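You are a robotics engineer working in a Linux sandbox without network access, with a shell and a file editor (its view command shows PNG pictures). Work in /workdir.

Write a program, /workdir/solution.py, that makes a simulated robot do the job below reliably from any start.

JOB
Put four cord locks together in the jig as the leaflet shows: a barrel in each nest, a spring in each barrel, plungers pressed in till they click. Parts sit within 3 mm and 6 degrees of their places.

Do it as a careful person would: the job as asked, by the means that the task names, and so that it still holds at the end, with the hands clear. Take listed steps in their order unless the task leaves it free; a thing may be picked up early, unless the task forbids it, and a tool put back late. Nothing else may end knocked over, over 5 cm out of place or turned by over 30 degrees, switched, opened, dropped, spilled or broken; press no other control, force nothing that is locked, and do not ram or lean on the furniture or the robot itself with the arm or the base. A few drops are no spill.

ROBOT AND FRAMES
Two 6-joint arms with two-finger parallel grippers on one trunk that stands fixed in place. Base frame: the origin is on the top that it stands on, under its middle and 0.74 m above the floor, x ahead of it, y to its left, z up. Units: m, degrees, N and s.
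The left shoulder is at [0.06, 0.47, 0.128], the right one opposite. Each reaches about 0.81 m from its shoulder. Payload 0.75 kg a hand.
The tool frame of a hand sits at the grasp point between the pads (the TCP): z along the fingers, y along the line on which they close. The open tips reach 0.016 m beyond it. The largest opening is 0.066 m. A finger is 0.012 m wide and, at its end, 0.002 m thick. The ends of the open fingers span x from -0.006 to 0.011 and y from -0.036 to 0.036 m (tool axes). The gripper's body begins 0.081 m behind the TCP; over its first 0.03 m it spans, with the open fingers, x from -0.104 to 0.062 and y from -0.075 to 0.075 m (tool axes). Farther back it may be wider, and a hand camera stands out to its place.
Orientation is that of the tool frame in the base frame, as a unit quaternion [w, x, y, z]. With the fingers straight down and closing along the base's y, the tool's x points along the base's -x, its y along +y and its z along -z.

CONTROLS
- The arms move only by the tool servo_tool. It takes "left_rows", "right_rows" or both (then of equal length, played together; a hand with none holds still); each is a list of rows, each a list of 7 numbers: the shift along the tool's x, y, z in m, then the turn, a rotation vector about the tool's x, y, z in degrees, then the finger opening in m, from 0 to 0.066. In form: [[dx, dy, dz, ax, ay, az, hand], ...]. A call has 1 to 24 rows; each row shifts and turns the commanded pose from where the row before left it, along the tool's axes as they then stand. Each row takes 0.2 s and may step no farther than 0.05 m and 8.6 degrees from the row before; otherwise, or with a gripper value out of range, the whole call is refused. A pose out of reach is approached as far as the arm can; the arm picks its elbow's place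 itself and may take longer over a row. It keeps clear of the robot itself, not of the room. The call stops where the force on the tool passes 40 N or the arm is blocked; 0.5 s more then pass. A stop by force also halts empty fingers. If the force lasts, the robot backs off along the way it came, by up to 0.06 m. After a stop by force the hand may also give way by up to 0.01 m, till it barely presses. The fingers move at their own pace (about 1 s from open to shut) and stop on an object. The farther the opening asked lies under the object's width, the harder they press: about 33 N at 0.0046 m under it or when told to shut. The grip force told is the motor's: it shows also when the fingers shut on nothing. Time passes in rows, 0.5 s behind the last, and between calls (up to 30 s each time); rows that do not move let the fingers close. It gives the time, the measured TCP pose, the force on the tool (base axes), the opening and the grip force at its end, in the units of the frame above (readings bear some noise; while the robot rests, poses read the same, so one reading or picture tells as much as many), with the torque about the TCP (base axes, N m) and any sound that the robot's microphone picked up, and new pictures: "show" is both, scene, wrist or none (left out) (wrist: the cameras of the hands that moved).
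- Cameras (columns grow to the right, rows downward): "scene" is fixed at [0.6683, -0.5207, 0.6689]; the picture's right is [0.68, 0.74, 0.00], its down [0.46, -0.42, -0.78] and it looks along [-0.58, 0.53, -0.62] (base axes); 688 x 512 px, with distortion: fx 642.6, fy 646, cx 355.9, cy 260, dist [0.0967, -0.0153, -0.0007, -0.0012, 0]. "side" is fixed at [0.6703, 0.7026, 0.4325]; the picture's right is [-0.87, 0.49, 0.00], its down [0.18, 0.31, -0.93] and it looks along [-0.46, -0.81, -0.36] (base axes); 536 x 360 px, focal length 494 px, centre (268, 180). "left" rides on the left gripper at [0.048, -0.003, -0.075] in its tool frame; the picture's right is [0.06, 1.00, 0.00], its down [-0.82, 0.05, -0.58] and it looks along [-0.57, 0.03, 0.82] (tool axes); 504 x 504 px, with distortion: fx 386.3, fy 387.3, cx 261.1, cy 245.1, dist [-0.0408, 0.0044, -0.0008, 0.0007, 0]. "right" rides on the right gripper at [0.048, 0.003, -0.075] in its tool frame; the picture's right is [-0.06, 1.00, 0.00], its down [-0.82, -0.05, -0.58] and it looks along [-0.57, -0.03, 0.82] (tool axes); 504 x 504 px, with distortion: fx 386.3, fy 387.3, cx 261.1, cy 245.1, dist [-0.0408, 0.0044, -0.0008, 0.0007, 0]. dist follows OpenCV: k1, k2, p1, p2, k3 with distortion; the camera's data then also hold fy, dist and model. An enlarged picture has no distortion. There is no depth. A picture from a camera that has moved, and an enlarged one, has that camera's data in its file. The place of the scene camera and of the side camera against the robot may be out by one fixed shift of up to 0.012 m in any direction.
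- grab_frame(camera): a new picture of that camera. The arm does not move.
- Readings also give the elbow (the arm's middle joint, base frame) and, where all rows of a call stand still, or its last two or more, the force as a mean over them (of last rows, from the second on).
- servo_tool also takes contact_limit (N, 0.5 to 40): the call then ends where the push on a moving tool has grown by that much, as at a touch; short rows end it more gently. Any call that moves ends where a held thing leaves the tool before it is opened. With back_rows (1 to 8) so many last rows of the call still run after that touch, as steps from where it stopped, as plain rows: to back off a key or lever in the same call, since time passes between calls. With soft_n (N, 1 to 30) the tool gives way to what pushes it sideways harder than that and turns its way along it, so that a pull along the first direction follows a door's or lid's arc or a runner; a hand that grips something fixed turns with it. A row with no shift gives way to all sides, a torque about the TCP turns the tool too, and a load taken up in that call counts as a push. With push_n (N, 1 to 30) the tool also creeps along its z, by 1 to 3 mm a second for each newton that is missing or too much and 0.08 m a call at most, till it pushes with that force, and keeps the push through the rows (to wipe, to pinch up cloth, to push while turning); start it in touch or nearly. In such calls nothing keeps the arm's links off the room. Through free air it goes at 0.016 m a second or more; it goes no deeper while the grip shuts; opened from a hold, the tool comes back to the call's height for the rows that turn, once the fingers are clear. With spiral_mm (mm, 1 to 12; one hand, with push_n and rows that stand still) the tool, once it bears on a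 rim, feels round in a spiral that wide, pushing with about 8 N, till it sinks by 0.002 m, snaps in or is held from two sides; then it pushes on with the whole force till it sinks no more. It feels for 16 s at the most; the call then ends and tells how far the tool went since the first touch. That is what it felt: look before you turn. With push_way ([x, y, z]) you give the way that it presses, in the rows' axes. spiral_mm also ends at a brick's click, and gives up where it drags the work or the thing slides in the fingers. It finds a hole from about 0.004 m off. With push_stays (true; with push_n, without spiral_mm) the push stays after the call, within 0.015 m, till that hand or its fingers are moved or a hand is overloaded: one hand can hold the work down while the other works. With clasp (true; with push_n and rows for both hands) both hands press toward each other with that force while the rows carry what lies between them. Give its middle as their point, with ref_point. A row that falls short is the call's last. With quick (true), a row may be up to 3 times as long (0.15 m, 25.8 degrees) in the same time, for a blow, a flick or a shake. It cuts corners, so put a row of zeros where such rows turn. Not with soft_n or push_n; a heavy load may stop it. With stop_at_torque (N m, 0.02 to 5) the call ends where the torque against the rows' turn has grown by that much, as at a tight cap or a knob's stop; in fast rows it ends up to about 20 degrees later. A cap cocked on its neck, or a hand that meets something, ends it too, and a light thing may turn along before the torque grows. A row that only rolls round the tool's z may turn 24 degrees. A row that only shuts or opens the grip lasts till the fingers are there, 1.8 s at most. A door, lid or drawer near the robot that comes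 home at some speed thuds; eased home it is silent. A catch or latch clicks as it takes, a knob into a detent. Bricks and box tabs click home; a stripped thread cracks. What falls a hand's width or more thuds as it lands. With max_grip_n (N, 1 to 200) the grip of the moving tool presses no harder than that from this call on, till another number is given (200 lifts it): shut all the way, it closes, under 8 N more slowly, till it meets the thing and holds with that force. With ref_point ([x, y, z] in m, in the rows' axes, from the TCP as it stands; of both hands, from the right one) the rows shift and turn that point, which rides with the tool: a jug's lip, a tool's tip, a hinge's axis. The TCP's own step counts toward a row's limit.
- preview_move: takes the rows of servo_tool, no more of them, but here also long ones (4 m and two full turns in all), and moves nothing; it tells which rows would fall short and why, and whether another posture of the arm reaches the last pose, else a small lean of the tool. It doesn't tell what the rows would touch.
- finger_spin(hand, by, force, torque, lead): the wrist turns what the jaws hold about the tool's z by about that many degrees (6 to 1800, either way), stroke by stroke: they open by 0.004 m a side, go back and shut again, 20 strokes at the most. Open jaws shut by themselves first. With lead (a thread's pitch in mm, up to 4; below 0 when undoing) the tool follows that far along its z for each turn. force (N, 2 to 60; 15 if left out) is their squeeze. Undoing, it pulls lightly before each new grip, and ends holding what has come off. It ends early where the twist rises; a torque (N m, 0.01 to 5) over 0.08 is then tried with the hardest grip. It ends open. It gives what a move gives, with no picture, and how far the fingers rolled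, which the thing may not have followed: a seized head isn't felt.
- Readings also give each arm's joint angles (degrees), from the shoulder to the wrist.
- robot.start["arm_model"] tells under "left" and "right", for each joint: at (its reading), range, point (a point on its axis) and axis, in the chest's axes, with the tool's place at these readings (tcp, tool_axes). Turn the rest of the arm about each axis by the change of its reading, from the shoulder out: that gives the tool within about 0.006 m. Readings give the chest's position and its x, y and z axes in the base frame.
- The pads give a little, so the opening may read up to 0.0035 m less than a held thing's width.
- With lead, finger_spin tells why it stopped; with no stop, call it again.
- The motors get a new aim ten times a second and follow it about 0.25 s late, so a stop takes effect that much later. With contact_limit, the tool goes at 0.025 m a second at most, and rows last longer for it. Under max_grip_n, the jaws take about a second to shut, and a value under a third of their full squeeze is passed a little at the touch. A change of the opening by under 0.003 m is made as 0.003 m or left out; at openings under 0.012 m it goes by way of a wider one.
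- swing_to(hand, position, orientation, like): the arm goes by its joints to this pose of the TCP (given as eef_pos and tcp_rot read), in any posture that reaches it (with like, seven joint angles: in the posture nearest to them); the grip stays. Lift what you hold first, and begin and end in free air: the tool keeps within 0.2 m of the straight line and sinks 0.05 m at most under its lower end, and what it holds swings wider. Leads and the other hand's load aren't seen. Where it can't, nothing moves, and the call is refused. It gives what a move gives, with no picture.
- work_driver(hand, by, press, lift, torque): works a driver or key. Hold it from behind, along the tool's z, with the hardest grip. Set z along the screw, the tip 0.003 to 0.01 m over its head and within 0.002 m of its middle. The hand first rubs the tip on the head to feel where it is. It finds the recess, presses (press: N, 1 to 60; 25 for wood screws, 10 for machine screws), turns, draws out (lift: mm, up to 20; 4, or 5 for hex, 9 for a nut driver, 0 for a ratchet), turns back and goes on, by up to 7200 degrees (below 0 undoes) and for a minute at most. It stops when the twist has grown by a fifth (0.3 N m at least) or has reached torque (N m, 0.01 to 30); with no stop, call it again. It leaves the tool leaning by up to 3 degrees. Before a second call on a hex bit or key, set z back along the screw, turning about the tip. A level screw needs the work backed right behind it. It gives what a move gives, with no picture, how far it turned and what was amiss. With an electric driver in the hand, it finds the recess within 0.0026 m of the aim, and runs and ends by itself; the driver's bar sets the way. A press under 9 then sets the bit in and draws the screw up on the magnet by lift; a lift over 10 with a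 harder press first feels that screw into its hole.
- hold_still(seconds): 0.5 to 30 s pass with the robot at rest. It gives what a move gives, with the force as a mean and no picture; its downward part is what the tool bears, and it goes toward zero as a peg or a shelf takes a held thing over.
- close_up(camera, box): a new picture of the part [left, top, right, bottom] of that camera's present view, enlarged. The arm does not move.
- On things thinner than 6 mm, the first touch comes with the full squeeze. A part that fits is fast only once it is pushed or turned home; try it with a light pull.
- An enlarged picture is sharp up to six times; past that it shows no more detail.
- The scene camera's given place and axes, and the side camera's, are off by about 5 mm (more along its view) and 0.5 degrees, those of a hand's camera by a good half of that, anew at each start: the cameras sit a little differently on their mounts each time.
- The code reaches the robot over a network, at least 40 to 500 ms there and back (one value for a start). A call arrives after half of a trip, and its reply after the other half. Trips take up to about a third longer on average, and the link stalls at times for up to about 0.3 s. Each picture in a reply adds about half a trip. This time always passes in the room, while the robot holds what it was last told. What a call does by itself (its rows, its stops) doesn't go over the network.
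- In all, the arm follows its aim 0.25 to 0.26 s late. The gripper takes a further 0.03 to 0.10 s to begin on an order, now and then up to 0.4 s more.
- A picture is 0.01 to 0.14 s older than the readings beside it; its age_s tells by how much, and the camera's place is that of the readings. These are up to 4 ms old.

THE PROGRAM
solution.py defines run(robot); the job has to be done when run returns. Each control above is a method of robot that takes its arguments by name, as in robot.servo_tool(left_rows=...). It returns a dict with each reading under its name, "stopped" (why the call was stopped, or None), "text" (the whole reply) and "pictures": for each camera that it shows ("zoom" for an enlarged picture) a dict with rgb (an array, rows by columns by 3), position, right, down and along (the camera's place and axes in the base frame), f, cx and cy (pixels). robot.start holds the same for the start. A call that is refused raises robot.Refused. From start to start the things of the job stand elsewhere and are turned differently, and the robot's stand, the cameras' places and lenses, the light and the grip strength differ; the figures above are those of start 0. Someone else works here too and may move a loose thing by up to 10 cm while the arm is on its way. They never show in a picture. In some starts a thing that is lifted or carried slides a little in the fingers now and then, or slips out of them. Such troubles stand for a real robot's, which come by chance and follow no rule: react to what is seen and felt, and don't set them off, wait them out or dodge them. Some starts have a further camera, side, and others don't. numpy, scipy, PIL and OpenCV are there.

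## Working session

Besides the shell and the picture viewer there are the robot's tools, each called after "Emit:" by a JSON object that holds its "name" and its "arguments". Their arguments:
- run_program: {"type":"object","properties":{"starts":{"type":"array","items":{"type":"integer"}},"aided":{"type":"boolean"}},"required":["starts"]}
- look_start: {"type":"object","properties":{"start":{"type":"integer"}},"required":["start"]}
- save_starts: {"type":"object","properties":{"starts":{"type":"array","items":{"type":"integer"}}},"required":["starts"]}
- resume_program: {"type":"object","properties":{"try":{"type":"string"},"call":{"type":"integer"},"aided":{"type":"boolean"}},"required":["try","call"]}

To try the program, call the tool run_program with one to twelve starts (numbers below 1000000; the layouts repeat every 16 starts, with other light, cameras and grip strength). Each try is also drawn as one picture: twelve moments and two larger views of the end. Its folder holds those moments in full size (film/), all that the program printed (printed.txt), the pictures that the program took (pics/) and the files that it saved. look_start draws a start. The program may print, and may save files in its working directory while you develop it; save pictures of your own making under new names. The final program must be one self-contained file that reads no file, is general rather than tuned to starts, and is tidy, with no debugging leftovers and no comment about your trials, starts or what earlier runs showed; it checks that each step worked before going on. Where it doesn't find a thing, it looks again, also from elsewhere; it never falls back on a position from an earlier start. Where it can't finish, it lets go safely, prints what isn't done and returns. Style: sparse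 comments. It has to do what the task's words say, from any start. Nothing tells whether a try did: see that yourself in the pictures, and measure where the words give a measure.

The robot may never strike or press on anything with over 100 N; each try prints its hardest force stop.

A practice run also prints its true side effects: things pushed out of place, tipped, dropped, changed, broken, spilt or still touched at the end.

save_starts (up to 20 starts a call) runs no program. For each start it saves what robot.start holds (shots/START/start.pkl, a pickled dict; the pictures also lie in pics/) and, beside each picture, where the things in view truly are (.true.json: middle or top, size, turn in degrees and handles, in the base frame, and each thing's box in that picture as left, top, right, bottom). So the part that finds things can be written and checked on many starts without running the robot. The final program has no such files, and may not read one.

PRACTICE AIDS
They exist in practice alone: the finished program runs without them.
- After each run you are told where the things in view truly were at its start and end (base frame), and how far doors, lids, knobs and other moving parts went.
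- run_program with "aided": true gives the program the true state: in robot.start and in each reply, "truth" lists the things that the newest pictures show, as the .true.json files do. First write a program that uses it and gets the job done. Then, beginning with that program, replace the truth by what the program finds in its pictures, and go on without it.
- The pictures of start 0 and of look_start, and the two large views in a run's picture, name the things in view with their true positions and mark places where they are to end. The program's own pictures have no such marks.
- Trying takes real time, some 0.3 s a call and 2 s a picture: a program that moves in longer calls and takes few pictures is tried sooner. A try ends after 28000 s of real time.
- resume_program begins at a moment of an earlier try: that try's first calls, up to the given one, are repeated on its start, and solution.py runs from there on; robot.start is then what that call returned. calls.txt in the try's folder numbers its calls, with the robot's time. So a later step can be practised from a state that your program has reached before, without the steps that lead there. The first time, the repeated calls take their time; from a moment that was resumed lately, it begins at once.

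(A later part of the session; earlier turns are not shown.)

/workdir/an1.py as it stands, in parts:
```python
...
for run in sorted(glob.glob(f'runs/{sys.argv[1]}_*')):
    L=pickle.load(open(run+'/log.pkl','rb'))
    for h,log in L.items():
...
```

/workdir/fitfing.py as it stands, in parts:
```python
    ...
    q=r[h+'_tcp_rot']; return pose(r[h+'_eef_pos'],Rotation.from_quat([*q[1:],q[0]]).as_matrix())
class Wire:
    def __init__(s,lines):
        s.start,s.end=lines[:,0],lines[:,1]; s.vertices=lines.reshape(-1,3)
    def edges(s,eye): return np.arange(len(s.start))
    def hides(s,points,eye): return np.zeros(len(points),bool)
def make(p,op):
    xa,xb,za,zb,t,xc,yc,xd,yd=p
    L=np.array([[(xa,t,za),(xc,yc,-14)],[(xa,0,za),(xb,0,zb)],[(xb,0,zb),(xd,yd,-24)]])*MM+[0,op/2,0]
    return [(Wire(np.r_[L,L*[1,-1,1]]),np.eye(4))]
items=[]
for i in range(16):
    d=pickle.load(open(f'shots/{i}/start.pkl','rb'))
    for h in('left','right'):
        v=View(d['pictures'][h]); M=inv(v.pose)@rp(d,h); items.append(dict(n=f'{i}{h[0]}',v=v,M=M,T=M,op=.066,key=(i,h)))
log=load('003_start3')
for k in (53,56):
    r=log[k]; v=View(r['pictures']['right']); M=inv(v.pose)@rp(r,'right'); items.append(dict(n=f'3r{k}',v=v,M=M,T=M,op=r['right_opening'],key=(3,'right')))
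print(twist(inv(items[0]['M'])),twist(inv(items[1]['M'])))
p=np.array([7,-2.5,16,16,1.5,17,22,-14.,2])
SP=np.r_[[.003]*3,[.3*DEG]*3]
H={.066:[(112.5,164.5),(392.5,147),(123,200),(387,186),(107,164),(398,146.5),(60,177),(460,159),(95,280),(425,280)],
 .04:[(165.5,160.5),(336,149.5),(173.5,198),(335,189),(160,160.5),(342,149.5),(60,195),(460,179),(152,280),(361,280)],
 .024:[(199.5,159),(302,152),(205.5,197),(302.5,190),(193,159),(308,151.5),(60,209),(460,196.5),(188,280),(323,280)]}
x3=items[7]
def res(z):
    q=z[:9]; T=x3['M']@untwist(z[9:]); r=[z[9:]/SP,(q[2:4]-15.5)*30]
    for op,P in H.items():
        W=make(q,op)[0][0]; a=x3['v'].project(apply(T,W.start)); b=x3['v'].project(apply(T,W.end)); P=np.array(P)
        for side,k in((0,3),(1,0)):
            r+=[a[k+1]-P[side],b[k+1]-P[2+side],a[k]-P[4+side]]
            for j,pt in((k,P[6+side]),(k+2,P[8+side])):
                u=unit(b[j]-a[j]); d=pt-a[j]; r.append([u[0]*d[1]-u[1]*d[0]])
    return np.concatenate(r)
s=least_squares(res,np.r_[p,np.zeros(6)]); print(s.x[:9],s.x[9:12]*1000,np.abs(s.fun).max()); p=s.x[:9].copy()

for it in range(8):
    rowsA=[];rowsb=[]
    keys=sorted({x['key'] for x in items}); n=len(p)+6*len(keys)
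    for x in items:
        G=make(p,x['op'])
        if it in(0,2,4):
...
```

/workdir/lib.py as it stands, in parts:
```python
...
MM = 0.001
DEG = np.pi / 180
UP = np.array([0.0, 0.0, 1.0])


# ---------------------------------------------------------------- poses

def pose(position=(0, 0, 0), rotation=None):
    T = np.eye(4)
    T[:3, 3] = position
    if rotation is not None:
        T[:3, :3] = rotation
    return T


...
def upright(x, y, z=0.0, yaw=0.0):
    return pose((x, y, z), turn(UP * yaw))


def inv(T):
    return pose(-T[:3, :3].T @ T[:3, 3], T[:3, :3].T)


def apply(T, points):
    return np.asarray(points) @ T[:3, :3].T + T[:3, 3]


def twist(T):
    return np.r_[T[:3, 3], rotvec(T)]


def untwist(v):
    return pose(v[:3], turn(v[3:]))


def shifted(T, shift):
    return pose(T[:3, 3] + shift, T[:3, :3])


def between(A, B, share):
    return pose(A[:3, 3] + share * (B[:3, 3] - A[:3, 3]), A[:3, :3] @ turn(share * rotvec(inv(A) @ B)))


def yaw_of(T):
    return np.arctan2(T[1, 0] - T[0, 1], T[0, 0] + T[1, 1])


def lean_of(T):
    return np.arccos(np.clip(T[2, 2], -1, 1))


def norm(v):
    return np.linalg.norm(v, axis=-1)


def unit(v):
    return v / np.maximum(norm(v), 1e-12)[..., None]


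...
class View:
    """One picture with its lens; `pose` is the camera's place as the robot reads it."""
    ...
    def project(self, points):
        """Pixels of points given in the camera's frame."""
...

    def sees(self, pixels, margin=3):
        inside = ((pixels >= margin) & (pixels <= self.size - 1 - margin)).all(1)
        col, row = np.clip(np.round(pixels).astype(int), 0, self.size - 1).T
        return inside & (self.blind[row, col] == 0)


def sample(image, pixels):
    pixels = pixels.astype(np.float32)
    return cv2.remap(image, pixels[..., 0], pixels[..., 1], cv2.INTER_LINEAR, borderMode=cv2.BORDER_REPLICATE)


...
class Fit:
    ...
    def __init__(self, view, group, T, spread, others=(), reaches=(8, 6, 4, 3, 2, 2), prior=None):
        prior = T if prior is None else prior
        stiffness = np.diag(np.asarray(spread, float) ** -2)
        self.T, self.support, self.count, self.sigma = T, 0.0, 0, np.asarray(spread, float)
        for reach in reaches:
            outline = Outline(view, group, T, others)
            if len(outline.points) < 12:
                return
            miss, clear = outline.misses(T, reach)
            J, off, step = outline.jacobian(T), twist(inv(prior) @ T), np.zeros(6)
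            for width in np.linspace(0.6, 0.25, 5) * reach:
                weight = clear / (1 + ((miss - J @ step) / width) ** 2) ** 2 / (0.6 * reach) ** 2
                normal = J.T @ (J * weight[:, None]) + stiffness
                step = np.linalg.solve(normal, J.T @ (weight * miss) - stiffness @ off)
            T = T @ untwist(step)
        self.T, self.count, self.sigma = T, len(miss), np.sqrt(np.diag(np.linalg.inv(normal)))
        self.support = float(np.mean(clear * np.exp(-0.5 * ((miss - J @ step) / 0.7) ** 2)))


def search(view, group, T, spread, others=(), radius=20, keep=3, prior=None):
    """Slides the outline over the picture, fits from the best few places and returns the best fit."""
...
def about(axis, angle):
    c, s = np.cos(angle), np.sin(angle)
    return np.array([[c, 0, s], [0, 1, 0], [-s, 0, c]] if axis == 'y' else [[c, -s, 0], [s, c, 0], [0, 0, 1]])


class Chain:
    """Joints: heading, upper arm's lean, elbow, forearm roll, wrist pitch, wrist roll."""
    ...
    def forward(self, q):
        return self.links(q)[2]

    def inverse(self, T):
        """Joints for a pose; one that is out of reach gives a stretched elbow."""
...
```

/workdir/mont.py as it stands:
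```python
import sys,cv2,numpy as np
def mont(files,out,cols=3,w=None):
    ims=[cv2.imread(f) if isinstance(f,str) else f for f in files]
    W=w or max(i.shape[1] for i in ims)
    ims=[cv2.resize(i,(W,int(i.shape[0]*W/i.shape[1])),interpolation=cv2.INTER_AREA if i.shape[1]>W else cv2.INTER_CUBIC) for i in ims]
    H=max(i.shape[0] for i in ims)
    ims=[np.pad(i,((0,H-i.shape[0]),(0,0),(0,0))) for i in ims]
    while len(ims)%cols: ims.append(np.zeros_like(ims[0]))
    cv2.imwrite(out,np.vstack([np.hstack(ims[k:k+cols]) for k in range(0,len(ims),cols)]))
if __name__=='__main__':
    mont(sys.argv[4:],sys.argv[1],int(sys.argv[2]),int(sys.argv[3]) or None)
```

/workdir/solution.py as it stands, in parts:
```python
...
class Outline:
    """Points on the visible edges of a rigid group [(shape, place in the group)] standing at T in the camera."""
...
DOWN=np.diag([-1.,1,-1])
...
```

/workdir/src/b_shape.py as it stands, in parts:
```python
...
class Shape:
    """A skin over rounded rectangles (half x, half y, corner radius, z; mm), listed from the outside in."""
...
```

```bash
cd /workdir
python3 - <<'E'
s=open('src/b_shape.py').read()
s+='''

class Wire:
    """Bare lines that are always in sight."""

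    def __init__(self, lines):
        self.start, self.end, self.vertices = lines[:, 0], lines[:, 1], lines.reshape(-1, 3)

    def edges(self, eye):
        return np.arange(len(self.start))

    def hides(self, points, eye):
        return np.zeros(len(points), bool)


def finger_lines(opening):
    """Outer ridge, tip and inner ridge of each finger in the tool's frame."""
    lines = np.array([[(8.5, 2.5, 15.5), (14.7, 14.3, -14)], [(8.5, 0, 15.5), (-1.2, 0, 15.5)],
                      [(-1.2, 0, 15.5), (-15.2, 3.8, -24)]]) * MM + (0, opening / 2, 0)
    return np.r_[lines, lines * (1, -1, 1)]


def hand_points(opening):
    """Points on the hand in the tool's frame, each with the room it needs."""
    half = opening / 2 / MM
    finger = [(x, half + y, z, room) for z, xs, ys, room in
              ((15.5, (-1, 8.5), (0, 2.5), 1), (0, (-7, 12), (1.5, 9), 3), (-14, (-12, 15), (3, 14.5), 4),
               (-40, (-21, 20), (5, 25), 7), (-66, (-30, 27), (5, 40), 9)) for x in xs for y in ys]
    rail = [(x, y, z, 10) for x in (-35, 0, 35) for y in (25, max(55, half + 42)) for z in (-81, -120)]
    bracket = [(x, y, z, 10) for x, z in ((-70, -81), (-104, -88), (-104, -120), (-80, -150), (62, -72), (62, -100))
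               for y in (0, 24)]
    wrist = [(x, y, z, 10) for x, y in ((-38, 0), (-27, 27), (0, 38), (27, 27), (38, 0)) for z in (-160, -205)]
    points = np.array(finger + rail + bracket + wrist) * MM
    return np.r_[points, points * (1, -1, 1, 1)]


class Kind:
    """A sort of part: its shape, its half sizes and height, and how high up the fingers take it (mm)."""

    def __init__(self, name, shape, half, height, hold):
        self.name, self.shape, self.group = name, shape, [(shape, np.eye(4))]
        self.half, self.height, self.hold = np.array(half) * MM, height * MM, hold * MM
        self.round = half[0] == half[1]


BARREL = Kind('barrel', Shape([(11.4, 9.9, 2.8, 0), (12, 10.5, 3.4, 0.6), (12, 10.5, 3.4, 31.4), (11.4, 9.9, 2.8, 32),
                               (9.85, 8.25, 2.5, 32), (8.75, 7.15, 1.4, 30.9), (8.75, 7.15, 1.4, 14)],
                              creases=(2, 5)), (12, 10.5), 32, 22)
SPRING = Kind('spring', Shape([(5.8, 5.8, 5.8, 0.3), (6.3, 6.3, 6.3, 0.8), (6.3, 6.3, 6.3, 15.2),
                               (5.8, 5.8, 5.8, 15.7), (5.3, 5.3, 5.3, 15.2), (5.3, 5.3, 5.3, 0.8)], steps=5),
              (6.3, 6.3), 16, 12)
PLUNGER = Kind('plunger', Shape([(7.8, 6.1, 1.4, 0), (8.4, 6.7, 2, 0.6), (8.4, 6.7, 2, 20), (10.5, 9, 3, 20),
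                                 (10.5, 9, 3, 26.5), (9, 7.5, 1.5, 28)], creases=(4,)), (10.5, 9), 28, 24)
NEST = Shape([(17.5, 16, 2.5, 0), (17.5, 16, 2.5, 11.6), (13.85, 12.35, 1, 11.6), (12.35, 10.85, 0.2, 10.1),
              (12.35, 10.85, 0.2, 0)], creases=(1, 3))
PITCH, PLATE, NEST_DEPTH = 56 * MM, 10 * MM, 11.6 * MM
NESTS = [upright((k - 1.5) * PITCH, 0) for k in range(4)]
'''
open('src/b_shape.py','w').write(s)
s=open('src/c_view.py').read()
s=s.replace("""        self.T, self.support, self.count, self.sigma = T, 0.0, 0, np.asarray(spread, float)
""","""        self.T, self.support, self.count, self.cov = T, 0.0, 0, np.linalg.inv(stiffness)
""").replace("self.T, self.count, self.sigma = T, len(miss), np.sqrt(np.diag(np.linalg.inv(normal)))","self.T, self.count, self.cov = T, len(miss), np.linalg.inv(normal)")
s=s.replace('''    def sees(self, pixels, margin=3):''','''    def on_plane(self, pixels, height):
        rays = self.rays(pixels) @ self.pose[:3, :3].T
        return self.pose[:3, 3] + rays * (height - self.pose[2, 3]) / np.minimum(rays[:, 2:], -0.05)

    def mask_fingers(self, tool, opening):
        self.blind[:] = 0
        for outer, tip, inner in self.project(apply(tool, finger_lines(opening).reshape(-1, 3))).reshape(2, 3, 2, 2):
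            ends = [line[0] + 1000 * unit(line[1] - line[0]) for line in (inner, outer)]
            cv2.fillPoly(self.blind, [np.array([outer[0], *tip, *ends], np.int32)], 1)
        self.blind = cv2.dilate(self.blind, np.ones((7, 7), np.uint8))

    def sees(self, pixels, margin=3):''')
open('src/c_view.py','w').write(s)
s=open('src/a_geom.py').read()
s=s.replace("UP = np.array([0.0, 0.0, 1.0])\n","UP = np.array([0.0, 0.0, 1.0])\nDOWN = np.diag([-1.0, 1.0, -1.0])\nWIDE = 0.066\n")
s=s.replace('''def norm(v):''','''def spread_of(shift, angle):
    return np.r_[np.broadcast_to(shift, 3) * MM, np.broadcast_to(angle, 3) * DEG]


def norm(v):''')
open('src/a_geom.py','w').write(s)
E
cat > src/e_arm.py <<'E'


# ---------------------------------------------------------------- arms

class Trouble(Exception):
    """A step did not go as planned."""


class Calibration:
    """Kalman filter for what parts each arm's readings from the truth, and for the jig's place."""
    ARM = np.r_[np.full(6, 2 * DEG), 3 * DEG, 3 * DEG, DEG, DEG, spread_of(1.5, 0.3)]

    def __init__(self):
        self.state = np.zeros(2 * len(self.ARM) + 3)
        self.cov = np.diag(np.r_[self.ARM, self.ARM, 0.3, 0.3, 1] ** 2)

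    def jig(self, state=None):
        x, y, yaw = (self.state if state is None else state)[-3:]
        return upright(x, y, PLATE, yaw)

    def update(self, residual, noise):
        state = self.state
        for _ in range(3):
            miss = residual(state)
            J = np.array([residual(state + step) - miss for step in np.eye(len(state)) * 1e-6]).T / 1e-6
            miss = miss + J @ (self.state - state)
            weight = np.linalg.inv(J @ self.cov @ J.T + noise)
            gain = self.cov @ J.T @ weight
            state = self.state - gain @ miss
        if miss @ weight @ miss < 40:
            self.state, self.cov = state, self.cov - gain @ J @ self.cov


class Friction:
    """How far each joint's command has to lead the joint, by posture and by the way it moves; learnt on the go."""
    SCALE = np.array([0.15, 0.6, 0.4, 0.1, 0.25, 0.2])[:, None, None] * DEG

    def __init__(self):
        self.weights = np.array([(0, 0, 0.2, 0), (-1, -1.6, 1.1, 0.45), (-0.2, 0, 0.5, 0), (0, 0, 0.1, 0),
                                 (0, 0, 0.35, 0), (0, 0, 0.25, 0)]) * DEG
        self.cov = np.eye(4) * self.SCALE ** 2

    @staticmethod
    def terms(q, way):
        out = np.full(6, np.sin(q[1]) - 0.5)
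        return np.c_[np.ones(6), out, way, way * out]

    def lead(self, q, way):
        return (self.weights * self.terms(q, way)).sum(1)

    def learn(self, q, way, lead):
        for joint in np.flatnonzero(way):
            terms, scale = self.terms(q, way)[joint], self.SCALE[joint, 0, 0]
            cov = self.cov[joint] + np.diag([1, 0, 1, 0]) * (0.06 * scale) ** 2
            gain = cov @ terms / (terms @ cov @ terms + (0.12 * scale) ** 2)
            self.weights[joint] += gain * (lead[joint] - self.weights[joint] @ terms)
            self.cov[joint] = cov - np.outer(gain, terms @ cov)


class Arm:
    """One arm. Poses and joints given to it are true ones; it turns them into what the motors should read."""
    STILL = np.array([0.03, 0.03, 0.04, 0.1, 0.08, 0.15]) * DEG
    PACE = np.array([4, 4, 5, 7, 7, 7.5]) * DEG

    def __init__(self, robot, name, calibration):
        self.robot, self.name, self.calibration = robot, name, calibration
        self.side = 1 if name == 'left' else -1
        self.terms = slice(0, 16) if name == 'left' else slice(16, 32)
        self.chain = Chain(robot.start['arm_model'][name], np.array(robot.start['chest position']))
        self.friction = Friction()
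        self.note(robot.start)
        self.command = self.chain.forward(self.read)
        self.mount = inv(self.command) @ View(robot.start['pictures'][name]).pose
        self.mount_known = False
        self.grip = WIDE
        self.load = None

    def note(self, reply):
        w, x, y, z = reply[self.name + '_tcp_rot']
        self.read = self.chain.inverse(pose(reply[self.name + '_eef_pos'], Rotation.from_quat([x, y, z, w]).as_matrix()))
        self.opening, self.force = reply[self.name + '_opening'], np.array(reply[self.name + '_ft_force'])
        self.reply = reply

    def bend(self, q, state=None):
        terms = (self.calibration.state if state is None else state)[self.terms]
        fore = self.chain.fore * np.sin(q[1] + q[2])
        loads = (0, self.chain.upper * np.sin(q[1]) + fore - 0.4, fore - 0.29, np.sin(q[3]) * np.sin(q[4]),
                 np.sin(q[1] + q[2] + q[4]), 0)
        return terms[:6] + np.r_[0, terms[6:10], 0] * loads

    @property
    def q(self):
        return self.read + self.bend(self.read)

    def tool(self, state=None):
        terms = (self.calibration.state if state is None else state)[self.terms]
        return self.chain.forward(self.read + self.bend(self.read, state)) @ untwist(terms[10:])

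    def joints(self, T):
        return self.chain.inverse(T @ inv(untwist(self.calibration.state[self.terms][10:])))

    def reading(self, q):
        return q - self.bend(q - self.bend(q - self.bend(q)))

    def swing(self, q):
        """Goes to a nearby pose by an absolute order, after which the commanded pose is known again."""
        read = self.reading(q)
        self.command = self.chain.forward(read + self.friction.lead(read, np.zeros(6)))
        self.note(self.robot.swing_to(hand=self.name, position=self.command[:3, 3].tolist(), orientation=np.roll(
            Rotation.from_matrix(self.command[:3, :3]).as_quat(), 1).tolist(), like=self.reply[self.name + '_joint angles']))

    def drive(self, aims, **options):
        rows = []
        for goal in self.chain.forward(aims):
            start, step = self.command, twist(inv(self.command) @ goal)
            count = int(max(norm(step[:3]) / 0.047, norm(step[3:]) / (8.3 * DEG))) + 1
            for k in range(count):
                after = between(start, goal, (k + 1) / count)
                step, self.command = twist(inv(self.command) @ after), after
                rows.append([*step[:3].tolist(), *(step[3:] / DEG).tolist(), float(self.grip)])
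        for first in range(0, len(rows), 24):
            self.note(self.robot.servo_tool(**{self.name + '_rows': rows[first:first + 24]}, **options))
            if self.reply['stopped']:
                self.command = self.chain.forward(self.read)
                raise Trouble(self.reply['stopped'])

    def follow(self, path, free=True):
        """Runs through joint positions, leading each joint by its friction, and then takes the lead off."""
        anchor, way, aims = self.read, np.zeros(6), []
        for read in map(self.reading, path):
            moving = np.abs(read - anchor) > self.STILL
            way, anchor = np.where(moving, np.sign(read - anchor), way), np.where(moving, read, anchor)
            if not aims:
                aims.append(self.read + self.friction.lead(self.read, way))
            aims.append(read + self.friction.lead(read, way))
        self.drive(aims + [aims[-1]] * 2 + [read + self.friction.lead(read, np.zeros(6))])
        if free and np.abs(read - self.read).max() < 3 * DEG:
            self.friction.learn(read, way, aims[-1] - self.read)

    def travel(self, corners):
        corners = np.array([self.q, *corners])
        marks = np.r_[0, np.cumsum(np.abs(np.diff(corners, axis=0) / self.PACE).max(1) + 1e-6)]
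        steps = np.r_[0.3, 0.7, np.ones(max(int(marks[-1]) - 1, 0)), 0.7, 0.3]
        at = np.cumsum(steps) / steps.sum() * marks[-1]
        self.follow(np.array([np.interp(at, marks, joint) for joint in corners.T]).T)

    def line(self, T, step=8 * MM, free=True):
        start = self.tool()
        gap = twist(inv(start) @ T)
        count = int(max(norm(gap[:3]), norm(gap[3:]) * 0.1) / step) + 1
        self.follow([self.joints(between(start, T, (k + 1) / count)) for k in range(count)], free)

    def settle(self, T, within=0.5 * MM, step=8 * MM):
        for _ in range(5):
            gap = twist(inv(T) @ self.tool())
            if norm(gap[:3] + np.cross(gap[3:], 0.025 * UP)) < within and norm(gap[3:]) < 0.5 * DEG:
                break
            self.line(T, step)

    def set_fingers(self, opening):
        self.grip = opening
        self.drive([self.chain.inverse(self.command)] * 2)

    def look(self):
        view = View(self.robot.grab_frame(camera=self.name)['pictures'][self.name])
        if not self.mount_known:
            self.find_fingers(view)
        view.pose = self.tool() @ self.mount
        view.mask_fingers(inv(self.mount), self.opening)
        return view

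    def find_fingers(self, view):
        """The fingertips in the picture tell how the camera sits on the hand."""
        group, given = [(Wire(finger_lines(self.opening)), np.eye(4))], inv(self.mount)
        fit = max((search(view, group, shifted(given, given[:3, 3] * farther), spread_of(3, 0.3), radius=28, keep=1,
                          prior=given) for farther in np.linspace(-0.12, 0.12, 7)), key=lambda fit: fit.support)
        if fit.support > 0.75:
            self.mount, self.mount_known = inv(fit.T), True
E
cat > src/f_room.py <<'E'


# ---------------------------------------------------------------- free space

def table_mask(view):
    """The pixels that show the bare green top."""
    red, green, blue = np.moveaxis(cv2.GaussianBlur(view.tone, (0, 0), 1.2), 2, 0)
    tint = green - (red + blue) / 2
    likely = (tint > 0.08) & (green > red - 0.03) & (green > blue) & (view.blind == 0)
    return likely & (tint > 0.5 * np.median(tint[likely])) if likely.mean() > 0.02 else likely & False


class Room:
    """What the hands keep clear of. Where no bare top has been seen, something tall may stand."""
    CELL, TALL, STEEP = 6 * MM, 0.275, 2.6
    LOW, HIGH = np.array([-170, -30, 12, -80, 12, -168]) * DEG, np.array([170, 76, 160, 80, 121, 168]) * DEG
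    TRUNK = [(0, 0, 0.048, 0.045), (0, 0, 0.04, 0.1), (0.06, 0.47, 0.1, 0.025), (0.06, -0.47, 0.1, 0.025),
             (0.06, 0.47, 0.06, 0.17), (0.06, -0.47, 0.06, 0.17)]
    MAST = np.array([0, 0, 0.097]), unit(np.array([-0.162, 0, 0.476])), 0.02

    def __init__(self):
        self.cells = np.stack(np.meshgrid(np.arange(-0.3, 0.65, self.CELL), np.arange(-0.6, 0.6, self.CELL), 0,
                                          indexing='ij'), axis=-1)[:, :, 0]
        self.bare = np.zeros(self.cells.shape[:2], bool)
        self.looks = np.zeros(self.bare.shape)
        self.inside = np.ones(self.bare.shape)

    def shown(self, view, camera, cells):
        """The cells' pixels from a camera pose, and how well (0 to 1) each is seen."""
        points = apply(inv(camera), cells)
        pixels = view.project(points)
        sharp = np.clip((0.6 - norm(points)) / 0.25, 0, 1) * (camera[2, 3] > 0.5 * norm(points))
        return pixels, sharp * (view.sees(pixels, 8) & (points[:, 2] > 0))

    def add(self, view):
        pixels, sharp = self.shown(view, view.pose, self.cells.reshape(-1, 3))
        pixels, sharp = pixels.reshape(*self.bare.shape, 2), sharp.reshape(self.bare.shape)
        green = (sample(table_mask(view).astype(np.float32), pixels) > 0.9) & (sharp > 0)
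        self.looks += sharp * np.where(ndimage.binary_dilation(green, iterations=3), 1, 0.5)
        self.mark(ndimage.binary_opening(green))

    def clear(self, T, radius):
        self.mark(norm(self.cells[..., :2] - T[:2, 3]) < radius)

    def mark(self, bare):
        self.bare |= bare
        if self.bare.any():
            self.inside = self.CELL * (ndimage.distance_transform_edt(~self.bare)
                                       - ndimage.distance_transform_edt(self.bare))

    def clearance(self, arm, qs, points, posts):
        """Per set of joints, the room to spare (m) for the given points of the hand and for the joints.
        Posts are upright cylinders: x, y, radius, height."""
        qs = np.asarray(qs)
        T = arm.chain.forward(qs)
        at = np.einsum('nij,pj->npi', T[:, :3, :3], points[:, :3]) + T[:, None, :3, 3]
        z = at[..., 2]
        index = np.moveaxis(at[..., :2] - self.cells[0, 0, :2], -1, 0) / self.CELL
        inside = ndimage.map_coordinates(self.inside, index, order=1, mode='nearest')
        gap = np.minimum(z, np.maximum((z - self.STEEP * inside) / np.hypot(1, self.STEEP), z - self.TALL))
        for x, y, radius, height in self.TRUNK + list(posts):
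            gap = np.minimum(gap, np.maximum(np.hypot(at[..., 0] - x, at[..., 1] - y) - radius, z - height))
        foot, axis, radius = self.MAST
        gap = np.minimum(gap, norm(np.cross(at - foot, axis)) - radius)
        read = qs - arm.bend(arm.q)
        limits = 0.02 + 0.3 * np.minimum(read - self.LOW, self.HIGH - read).min(1)
        # An upper arm that leans back sweeps the space behind the shoulder, which no camera shows.
        back, heading = np.maximum(11 * DEG - qs[:, 1], 0), -arm.side * qs[:, 0]
        behind = (0.32 * np.sin(back) + 0.02) * np.sin(heading) + 0.03 * np.abs(np.cos(heading))
        return np.minimum.reduce([(gap - points[:, 3]).min(1), np.where(limits < 0.02, limits - 0.02, 1),
                                  2 * (0.095 - behind)])

    def route(self, arm, goal, points, posts):
        """Corners of a clear path in joint space from where the arm is."""
        start, random = arm.q, np.random.default_rng(0)
        ends = self.clearance(arm, [start, goal], points, posts)

        def cost(corners):
            legs = [np.linspace(a, b, int(np.abs((b - a) / arm.PACE).max() * 2.5) + 2)
                    for a, b in zip([start, *corners], corners)]
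            qs = np.concatenate(legs)
            tips = arm.chain.forward(qs)[:, :3, 3]
            wanted = np.minimum.reduce([np.full(len(qs), 12 * MM), ends[0] + 0.15 * norm(tips - tips[0]),
                                        ends[1] + 0.15 * norm(tips - tips[-1])])
            short = (wanted - self.clearance(arm, qs, points, posts)).max()
            return len(qs) / 100 + max(short, 0) / MM, short

        best = [goal]
        score, short = cost(best)
        for attempt in range(400):
            if short < 0.5 * MM and (attempt == 0 or attempt > 40):
                break
            corners = best[:-1] if attempt % 2 and len(best) > 1 else \
                [start + share * (goal - start) for share in np.sort(random.uniform(0, 1, 2))]
            stray = random.normal(size=(2, 6)) * (10, 10, 12, 3, 10, 25) * DEG * random.choice((0.2, 0.5, 1, 2))
            corners = [*(corners + stray), goal]
            trial = cost(corners)
            if trial[0] < score:
                best, (score, short) = corners, trial
        if short > 8 * MM:
            raise Trouble('no clear way for the %s arm' % arm.name)
        return best
E
cat > rec.py <<'E'


# ---------------------------------------------------------------- dev recorder (not in the final file)
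import pickle, traceback
_run = run
class _Rec:
    def __init__(s, robot):
        s._r = robot; s.Refused = robot.Refused; s.start = robot.start; s.log = [('start', {}, s._strip(robot.start))]
    def _strip(s, r):
        r = dict(r); r['pictures'] = {k: {a: (cv2.imencode('.png', np.asarray(b))[1] if a == 'rgb' else b) for a, b in p.items()} for k, p in r.get('pictures', {}).items()}
        return r
    def __getattr__(s, name):
        def call(**k):
            try: r = getattr(s._r, name)(**k)
            except s.Refused as e:
                s.log.append((name, k, str(e))); raise
            s.log.append((name, k, s._strip(r))); return r
        return call
def run(robot):
    r = _Rec(robot)
    try: _run(r)
    except Exception: print(traceback.format_exc()[-1500:])
    finally: pickle.dump(r.log, open('log.pkl', 'wb'))
E
cat > build.sh <<'E'
#!/bin/bash
# ./build.sh        -> dev solution.py (with recorder and dev.py extras) and lib.py ; ./build.sh final -> clean solution.py
cat src/[a-z]_*.py > lib.py
if [ "$1" = final ]; then cp lib.py solution.py; else cat lib.py $1 rec.py > solution.py; fi
python3 -m py_compile solution.py && wc -l lib.py
E
cat > src/h_job.py <<'E'


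# ---------------------------------------------------------------- the job

def spot_jig(view):
    """A first guess at the jig's pose in the camera: four blue patches in a row at the nests' pitch."""
    red, green, blue = np.moveaxis(view.tone, 2, 0)
    mask = ((blue - red > 0.3) & (blue - green > 0.12) & (view.blind == 0)).astype(np.uint8)
    count, _, stats, _ = cv2.connectedComponentsWithStats(cv2.morphologyEx(mask, cv2.MORPH_CLOSE, np.ones((3, 3))))
    boxes = stats[1:][stats[1:, 4] > 80]
    if len(boxes) < 4:
        return
    spots = view.on_plane(boxes[:, :2] + boxes[:, 2:4] / 2, PLATE + NEST_DEPTH / 2)
    for a, b in itertools.combinations(spots, 2):
        scale = 3 * PITCH / norm(b - a)
        if 0.8 < scale < 1.25 and all(norm(spots - (a + (b - a) * k / 3)).min() < 10 * MM for k in (1, 2)):
            T = inv(view.pose) @ upright(*(a + b)[:2] / 2, PLATE, np.arctan2(*(b - a)[1::-1]))
            yield pose(T[:3, 3] * scale, T[:3, :3])


class Job:
    def __init__(self, robot):
        self.robot, self.calibration, self.room = robot, Calibration(), Room()
        self.arms = [Arm(robot, name, self.calibration) for name in ('left', 'right')]
        self.jig_known = False
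        self.parts = []
        self.filled = [[] for _ in NESTS]
        self.view = None

    # ------------------------------------------------------------ getting about

    def posts(self, skip=None):
        posts = []
        for number, nest in enumerate(NESTS if self.jig_known else []):
            x, y = (self.calibration.jig() @ nest)[:2, 3]
            posts += [(x, y, 0.04, PLATE), (x, y, 0.021, PLATE + NEST_DEPTH)]
        return posts

    def points(self, arm):
        return hand_points(max(arm.opening, arm.grip))

    def go(self, arm, q):
        arm.travel(self.room.route(arm, q, self.points(arm), self.posts()))

    def park(self, arm):
        self.go(arm, arm.joints(pose((0.36, 0.44 * arm.side, 0.32), DOWN)))

    def wake(self, arm):
        """Straight up from the first pose, and to the side."""
        toward = arm.tool()[:3, 3] - arm.chain.shoulder
        q = arm.joints(pose(np.r_[arm.chain.shoulder[:2] + unit(toward[:2]) * np.clip(norm(toward[:2]), 0.33, 0.4), 0.32],
                            arm.tool()[:3, :3]))
        arm.swing(q)
        self.park(arm)

    def vantage(self, arm, aim, distance, yaws, row=-0.3):
        """The best clear joints from which the camera shows a point at this distance above the fingers."""
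        options = [(yaw, tilt) for yaw in yaws for tilt in np.array([0, -15, 15, 30, 45]) * DEG]
        spot = apply(arm.mount, unit(np.array([0, row, 1])) * distance)
        turns = [about('z', yaw) @ DOWN @ about('y', -tilt) for yaw, tilt in options]
        qs = arm.joints(np.array([pose(aim - R @ spot, R) for R in turns]))
        room = self.room.clearance(arm, qs, self.points(arm), self.posts())
        cost = np.abs(np.array(options)[:, 1]) / (15 * DEG) + np.abs((qs - arm.q) / arm.PACE).max(1) / 15 \
            + np.maximum(20 * MM - room, 0) / (5 * MM)
        if room[cost.argmin()] < 3 * MM:
            raise Trouble('no clear place to look from')
        return qs[cost.argmin()]

    def look(self, arm):
        self.view = arm.look()
        return self.view

    def explore(self, arm, centre, width, heights=(0.2, 0.32)):
        """Looks from the clear spot that shows most of what has been seen least around the centre."""
        poses = np.array([pose((x, arm.side * y, z), about('z', yaw * DEG) @ DOWN @ about('y', tilt * DEG))
                          for x in np.arange(-0.04, 0.4, 0.08) for y in np.arange(0.02, 0.4, 0.08) for z in heights
                          for yaw in range(0, 360, 45) for tilt in (0, 20)])
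        qs = arm.joints(poses)
        clear = self.room.clearance(arm, qs, self.points(arm), self.posts()) > 15 * MM
        if not clear.any():
            raise Trouble('no clear place to look from')
        cells = self.room.cells[::4, ::4].reshape(-1, 3)
        worth = np.exp(-(norm(cells[:, :2] - centre) / width) ** 4) * 0.2 ** self.room.looks[::4, ::4].ravel()
        view = self.view or self.look(arm)
        gains = [self.room.shown(view, T @ arm.mount, cells)[1] @ worth / (60 + np.abs((q - arm.q) / arm.PACE).max())
                 for T, q in zip(poses[clear], qs[clear])]
        self.go(arm, qs[clear][np.argmax(gains)])
        return self.look(arm)

    # ------------------------------------------------------------ the jig

    def jig_group(self):
        return [(NEST, nest) for nest in NESTS]

    def learn_jig(self, arm, view, fit):
        noise = fit.cov + np.diag(spread_of(0.5, 0.15) ** 2)
        self.calibration.update(lambda state: twist(inv(self.calibration.jig(state)) @ arm.tool(state) @ arm.mount @ fit.T), noise)
        view.pose = arm.tool() @ arm.mount

    def find_jig(self, arm):
        for attempt in range(8):
            centre = self.calibration.jig()[:2, 3] if self.jig_known else (0.15, 0)
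            view = self.explore(arm, centre, 0.1 + 0.04 * attempt, heights=(0.32,))
            fits = [search(view, self.jig_group(), T, spread_of(15, 4), radius=10) for T in spot_jig(view)]
            fit = max(fits, key=lambda fit: fit.support, default=None)
            if fit and fit.support > 0.55 and lean_of(view.pose @ fit.T) < 15 * DEG:
                break
            self.room.looks += self.room.shown(view, view.pose, self.room.cells.reshape(-1, 3))[1].reshape(self.room.looks.shape) / 2
        else:
            raise Trouble('the jig was not found')
        seen = view.pose @ fit.T
        if not self.jig_known:
            self.calibration.state[-3:], self.jig_known = (*seen[:2, 3], yaw_of(seen)), True
        elif seen[:3, 0] @ self.calibration.jig()[:3, 0] < 0:
            fit.T = fit.T @ upright(0, 0, 0, np.pi)
        self.learn_jig(arm, view, fit)
        self.room.add(view)
        for nest in NESTS:
            for along in (-0.02, 0.02):
                self.room.clear(self.calibration.jig() @ nest @ upright(along, 0), 0.045)

    def see_jig(self, arm, view, radius=25):
        fit = search(view, self.jig_group(), inv(view.pose) @ self.calibration.jig(), spread_of(8, 2), radius=radius)
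        if fit.support > 0.65 and fit.count > 100:
            self.learn_jig(arm, view, fit)
            return fit

    def calibrate(self, arm):
        self.find_jig(arm)
        for distance, along, turned in ((0.26, 0, 0), (0.19, 0.03, 35), (0.17, -0.03, -30)):
            jig = self.calibration.jig()
            across = yaw_of(jig) + (turned + np.array([90, 270])) * DEG
            self.go(arm, self.vantage(arm, apply(jig, (along, 0, 0)), distance, across))
            view = self.look(arm)
            if self.see_jig(arm, view, 40):
                self.room.add(view)

    def survey(self, arm):
        for _ in range(5):
            view = self.explore(arm, (0.13, 0.2 * arm.side), 0.25)
            self.see_jig(arm, view)
            self.room.add(view)


def run(robot):
    job = Job(robot)
    for arm in job.arms:
        job.wake(arm)
    for arm in job.arms:
        job.calibrate(arm)
        job.survey(arm)
        job.park(arm)
E
./build.sh
```

```text
830 lib.py
```

Emit:
{"name": "run_program", "arguments": {"starts": [2,11], "aided": true}}

```text
start 2: the program ran to its end; ended at 126 s after 53 calls; force stops 0; side effects: none; picture: runs/007_start2/film.png
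truly, at the start (base frame, m): cord lock barrel middle [-0.006, 0.318, 0.016], turned -109.0 degrees; steel spring middle [0.101, 0.315, 0.008], turned -78.0 degrees; cord lock barrel middle [-0.028, 0.149, 0.016], turned -60.0 degrees; steel spring middle [0.053, 0.137, 0.008], turned -58.0 degrees; cord lock barrel middle [0.043, 0.29, 0.016], turned -78.0 degrees; steel spring middle [0.195, 0.199, 0.008], turned -68.0 degrees; cord lock barrel middle [0.057, 0.23, 0.016], turned -106.0 degrees; steel spring middle [0.207, 0.294, 0.008], turned -87.0 degrees; cord lock plunger middle [-0.043, -0.066, 0.014], turned -126.0 degrees; cord lock plunger middle [0.05, -0.129, 0.014], turned -91.0 degrees; cord lock plunger middle [0.237, -0.164, 0.014], turned -71.0 degrees; cord lock plunger middle [0.163, -0.184, 0.014], turned -82.0 degrees; shock cord reel middle [0.5, -0.43, 0.043], turned 30.0 degrees; shock cord reel middle [0.52, -0.31, 0.043], turned 154.0 degrees; leaflet middle [0.389, 0.012, 0.133], turned -86.0 degrees
truly, at the end (base frame, m): cord lock barrel middle [-0.006, 0.318, 0.016], turned -109.0 degrees; steel spring middle [0.101, 0.315, 0.008], turned -78.0 degrees; cord lock barrel middle [-0.028, 0.149, 0.016], turned -60.0 degrees; steel spring middle [0.053, 0.137, 0.008], turned -58.0 degrees; cord lock barrel middle [0.043, 0.29, 0.016], turned -78.0 degrees; steel spring middle [0.195, 0.199, 0.008], turned -68.0 degrees; cord lock barrel middle [0.057, 0.23, 0.016], turned -106.0 degrees; steel spring middle [0.207, 0.294, 0.008], turned -87.0 degrees; cord lock plunger middle [-0.043, -0.066, 0.014], turned -126.0 degrees; cord lock plunger middle [0.05, -0.129, 0.014], turned -91.0 degrees; cord lock plunger middle [0.237, -0.164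, 0.014], turned -71.0 degrees; cord lock plunger middle [0.163, -0.184, 0.014], turned -82.0 degrees; shock cord reel middle [0.5, -0.43, 0.043], turned 30.0 degrees; shock cord reel middle [0.52, -0.31, 0.043], turned 154.0 degrees

start 11: the program ran to its end; ended at 134 s after 53 calls; force stops 0; side effects: none; picture: runs/007_start11/film.png
truly, at the start (base frame, m): cord lock barrel middle [0.268, -0.228, 0.016], turned 61.0 degrees; steel spring middle [0.065, -0.149, 0.008], turned 65.0 degrees; cord lock barrel middle [0.21, -0.094, 0.016], turned 120.0 degrees; steel spring middle [0.07, -0.191, 0.008], turned 64.0 degrees; cord lock barrel middle [0.147, -0.271, 0.016], turned 87.0 degrees; steel spring middle [-0.01, -0.144, 0.008], turned 66.0 degrees; cord lock barrel middle [0.045, -0.099, 0.016], turned 97.0 degrees; steel spring middle [-0.026, -0.071, 0.008], turned 107.0 degrees; cord lock plunger middle [0.061, 0.232, 0.014], turned 70.0 degrees; cord lock plunger middle [0.227, 0.159, 0.014], turned 117.0 degrees; cord lock plunger middle [-0.004, 0.131, 0.014], turned 71.0 degrees; cord lock plunger middle [0.226, 0.264, 0.014], turned 100.0 degrees
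truly, at the end (base frame, m): cord lock barrel middle [0.268, -0.228, 0.016], turned 61.0 degrees; steel spring middle [0.065, -0.149, 0.008], turned 65.0 degrees; cord lock barrel middle [0.21, -0.094, 0.016], turned 120.0 degrees; steel spring middle [0.07, -0.191, 0.008], turned 64.0 degrees; cord lock barrel middle [0.147, -0.271, 0.016], turned 87.0 degrees; steel spring middle [-0.01, -0.144, 0.008], turned 66.0 degrees; cord lock barrel middle [0.045, -0.099, 0.016], turned 97.0 degrees; steel spring middle [-0.026, -0.071, 0.008], turned 107.0 degrees; cord lock plunger middle [0.061, 0.232, 0.014], turned 70.0 degrees; cord lock plunger middle [0.227, 0.159, 0.014], turned 117.0 degrees; cord lock plunger middle [-0.004, 0.131, 0.014], turned 71.0 degrees; cord lock plunger middle [0.226, 0.264, 0.014], turned 100.0 degrees
```

```bash
cd /workdir && cat > rp.py <<'E'
"""replay: ns,robot=load(run[,src]); then hook and ns['run'](robot)"""
import pickle,cv2,numpy as np,sys,glob,types,time
from mont import mont
np.set_printoptions(precision=2,suppress=True,linewidth=220)
class Refused(Exception): pass
class End(BaseException): pass
def unpack(r):
    r=dict(r); r['pictures']={k:{a:(cv2.imdecode(b,1) if a=='rgb' else b) for a,b in p.items()} for k,p in r.get('pictures',{}).items()}; return r
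def folder(run): return sorted(glob.glob(f'/workdir/runs/{run}*'),key=len)[0]
def getlog(run): return pickle.load(open(folder(run)+'/log.pkl','rb'))
class Replay:
    Refused=Refused
    def __init__(s,log,strict=True): s.log=log; s.n=0; s.start=unpack(log[0][2]); s.last=s.start; s.strict=strict; s.truth=things(s.start)
    def __getattr__(s,name):
        def call(**k):
            s.n+=1
            if s.n>=len(s.log): raise End('log ends')
            n,kk,r=s.log[s.n]
            if n!=name: raise End(f'diverged at {s.n}: {name} vs {n}')
            if isinstance(r,str): raise Refused(r)
            s.last=unpack(r); return s.last
        return call
def things(r):
    t=r.get('truth',[]); return t['things'] if isinstance(t,dict) else t
def load(run,src=None):
    text=open(src or folder(run)+'/solution.py').read().split('# ---------------------------------------------------------------- dev recorder')[0]
    m=types.ModuleType('sol'); exec(compile(text,src or folder(run)+'/solution.py','exec'),m.__dict__)
    return m,Replay(getlog(run))
def hook(owner,name,after=None,before=None):
    f=getattr(owner,name)
    def g(*a,**k):
        if before: before(*a,**k)
        r=f(*a,**k)
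        if after: after(r,*a,**k)
        return r
    setattr(owner,name,g)
def play(m,robot):
    try: m.run(robot)
    except End as e: print('END',e)
def draw(m,view,items,scale=1,box=None,label='',gamma=0.8):
    im=cv2.resize((255*(view.rgb[...,::-1]/255.)**gamma).astype(np.uint8),None,fx=scale,fy=scale,interpolation=cv2.INTER_CUBIC)
    allp=[]
    for it in items:
        o=m.Outline(view,it[0],it[1],it[2] if len(it)>2 else (),spacing=3)
        px=o.pixels(it[1]); allp.append(px)
        for u,v in (px+0.5)*scale-0.5: cv2.circle(im,(int(u*16),int(v*16)),10,it[3] if len(it)>3 else (0,0,255),-1,cv2.LINE_AA,4)
    if box=='auto':
        p=np.concatenate(allp); c=(p.min(0)+p.max(0))/2; h=(p.max(0)-p.min(0)).max()/2+15
        box=[max(0,c[0]-h),max(0,c[1]-h),c[0]+h,c[1]+h]
    if box is not None: im=im[int(box[1]*scale):int(box[3]*scale),int(box[0]*scale):int(box[2]*scale)].copy()
    for k,l in enumerate(str(label).split('\n')):
        cv2.putText(im,l,(5,18+18*k),0,0.55,(0,0,0),3);cv2.putText(im,l,(5,18+18*k),0,0.55,(0,255,255),1)
    return im
E
cat > tmp/t.py <<'E'
from rp import *
m,robot=load(sys.argv[1]); ims=[]; J=[]
hook(m.Job,'__init__',lambda r,s,*a:J.append(s))
def looked(v,job,arm): ims.append([v,[],f'{robot.n} {arm.name} {arm.mount_known}'])
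hook(m.Job,'look',looked)
def lj(r,job,arm,v,fit):
    ims[-1][1].append((job.jig_group(),fit.T)); S=job.calibration
    print(robot.n,arm.name,'sup %.2f n %d'%(fit.support,fit.count),'res',m.twist(m.inv(S.jig())@v.pose@fit.T)/m.spread_of(1,1),'jig',S.state[-3:]/[.001,.001,m.DEG],'dq',S.state[arm.terms][:10]/m.DEG)
hook(m.Job,'learn_jig',lj)
def fo(r,arm,path,free=True): print('   move',robot.n,len(path),(arm.chain.forward(path[-1])[:3,3]-arm.chain.forward(arm.q)[:3,3])*1000,(path[-1]-arm.q)/m.DEG)
hook(m.Arm,'follow',fo)
t=time.time();play(m,robot);print(time.time()-t)
out=[draw(m,v,it,1,None,l) for v,it,l in ims]
room=J[0].room; im=cv2.resize(np.dstack([room.bare*120,room.bare*255,np.clip(room.looks*60,0,255)]).astype(np.uint8)[::-1,::-1],(504,400),interpolation=0)
mont(out+[im],'tmp/a.png',5,390)
E
./py tmp/t.py 007_start2
```

```text
   move 2 10 [-1.8  0.2  3.7] [-0.05 -0.67 -0.04  0.08 -0.09 -0.02]
   move 4 4 [-1.9 -0.4  3.9] [-0.07 -0.61 -0.13  0.05  0.05 -0.06]
   move 6 17 [0.3 0.4 2.4] [ 0.03 -0.09 -0.34  0.05  0.1  -0.29]
   move 8 5 [ 0.4 -0.2  0. ] [ 0.08  0.16 -0.23 -0.11  0.18  0.29]
9 left sup 0.83 n 296 res [-0.    0.08 -0.02  0.47 -0.29  0.01] jig [122.79  36.59  92.93] dq [-0.    0.05 -0.57  0.15 -1.78  0.59  0.    0.01 -0.01 -0.08]
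   move 10 7 [ 0.36 -1.08  1.79] [ 0.03 -0.03 -0.31  0.02  0.02  0.04]
11 left sup 0.90 n 460 res [ 0.04 -0.12 -0.07 -0.45  0.02  0.04] jig [128.72  39.57  91.23] dq [-0.02  0.07 -0.72  0.32 -1.08  2.38 -0.28 -0.19 -0.71 -0.03]
   move 12 7 [-0.48  0.98 -1.93] [ 0.01  0.3  -0.05 -0.13  0.35  0.43]
13 left sup 0.91 n 475 res [-0.02 -0.33  0.08 -0.57  0.01  0.15] jig [130.71  42.35  90.51] dq [ 0.09 -0.41  0.03  0.41 -1.37  3.32 -0.86 -0.67 -0.77  0.39]
   move 14 11 [ 0.54  1.19 -0.21] [ 0.12 -0.24  0.43 -0.08 -0.26  0.09]
15 left sup 0.89 n 524 res [-0.05 -0.18  0.13 -0.24 -0.04  0.  ] jig [132.35  42.72  90.92] dq [ 0.33 -0.43  0.07  0.36 -1.33  3.16 -0.09 -1.03 -0.77  0.31]
   move 16 14 [-0.2   0.32  2.08] [-0.12 -0.23 -0.13  0.19  0.13 -0.7 ]
17 left sup 0.87 n 108 res [ 0.23 -0.62 -0.4  -1.16  0.15  0.04] jig [130.4   40.91  90.04] dq [ 0.01 -0.28 -0.28  0.4  -1.15  3.69 -0.16 -1.27 -0.4   0.31]
   move 18 5 [-0.44  0.32 -0.62] [-0.08  0.24 -0.13 -0.03  0.28 -0.11]
   move 20 4 [0.29 0.87 3.27] [ 0.03 -0.62  0.01 -0.05  0.03 -0.1 ]
   move 23 25 [ 0.54 -0.39  1.1 ] [-0.07 -0.05 -0.12  0.05 -0.08 -0.11]
   move 27 28 [-0.56  0.4  -0.21] [-0.12  0.18 -0.08 -0.05  0.2  -0.1 ]
   move 30 31 [ 0.23 -0.34 -0.02] [-0.07 -0.13  0.14  0.01 -0.28 -0.04]
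   move 31 20 [-0.6 -0.5  3. ] [-0.05 -0.15 -0.3   0.27  0.15 -0.16]
32 right sup 0.81 n 358 res [ 0.02 -0.08  0.18 -0.6  -0.33 -0.02] jig [121.96  39.56  88.91] dq [-0.14 -0.77 -0.07  1.03  1.81  0.37 -0.03  0.    0.08  0.08]
   move 33 7 [-0.11 -1.09 -0.33] [ 0.03 -0.03  0.11 -0.05  0.22  0.34]
34 right sup 0.87 n 515 res [ 0.02 -0.1   0.11 -0.44  0.12 -0.03] jig [119.62  40.35  88.54] dq [-1.   -0.8   0.18  2.45  1.7   0.24  1.97  0.11 -0.6   0.31]
   move 35 7 [-1.    1.56  0.63] [ 0.19  0.1  -0.29 -0.18 -0.12  0.01]
36 right sup 0.89 n 531 res [-0.01 -0.12 -0.22 -0.17  0.03 -0.08] jig [118.63  40.06  88.41] dq [-0.92 -1.02  0.57  2.5   1.56  0.38  1.7   0.25 -0.61  0.21]
   move 37 11 [-0.23  0.23 -3.  ] [ 0.    0.42 -0.1   0.07  0.01 -0.16]
38 right sup 0.89 n 501 res [-0.08 -0.45  0.56 -0.43 -0.01 -0.14] jig [122.23  40.14  88.93] dq [-1.18 -0.62  0.14  2.41  1.69 -0.43  0.85 -0.1  -0.93  0.4 ]
   move 39 14 [ 0.99  0.98 -0.16] [-0.01  0.09 -0.07 -0.35 -0.06  0.19]
   move 41 4 [ 1.04 -2.22  1.05] [-0.04 -0.6   0.42 -0.02 -0.01 -0.3 ]
   move 43 18 [-0.48  0.22 -0.19] [ 0.14  0.17 -0.09 -0.02  0.2   0.14]
   move 46 21 [ 1.5  -3.65  1.14] [ 0.07 -0.98  0.7   0.06 -0.05 -0.23]
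   move 50 28 [2.99 0.04 4.15] [-0.14 -0.13 -0.51  0.   -0.26 -0.04]
   move 53 22 [ 2.78 -0.49 -2.45] [-0.04  0.65 -0.2  -0.16 -0.04 -0.16]
4.774848222732544
```

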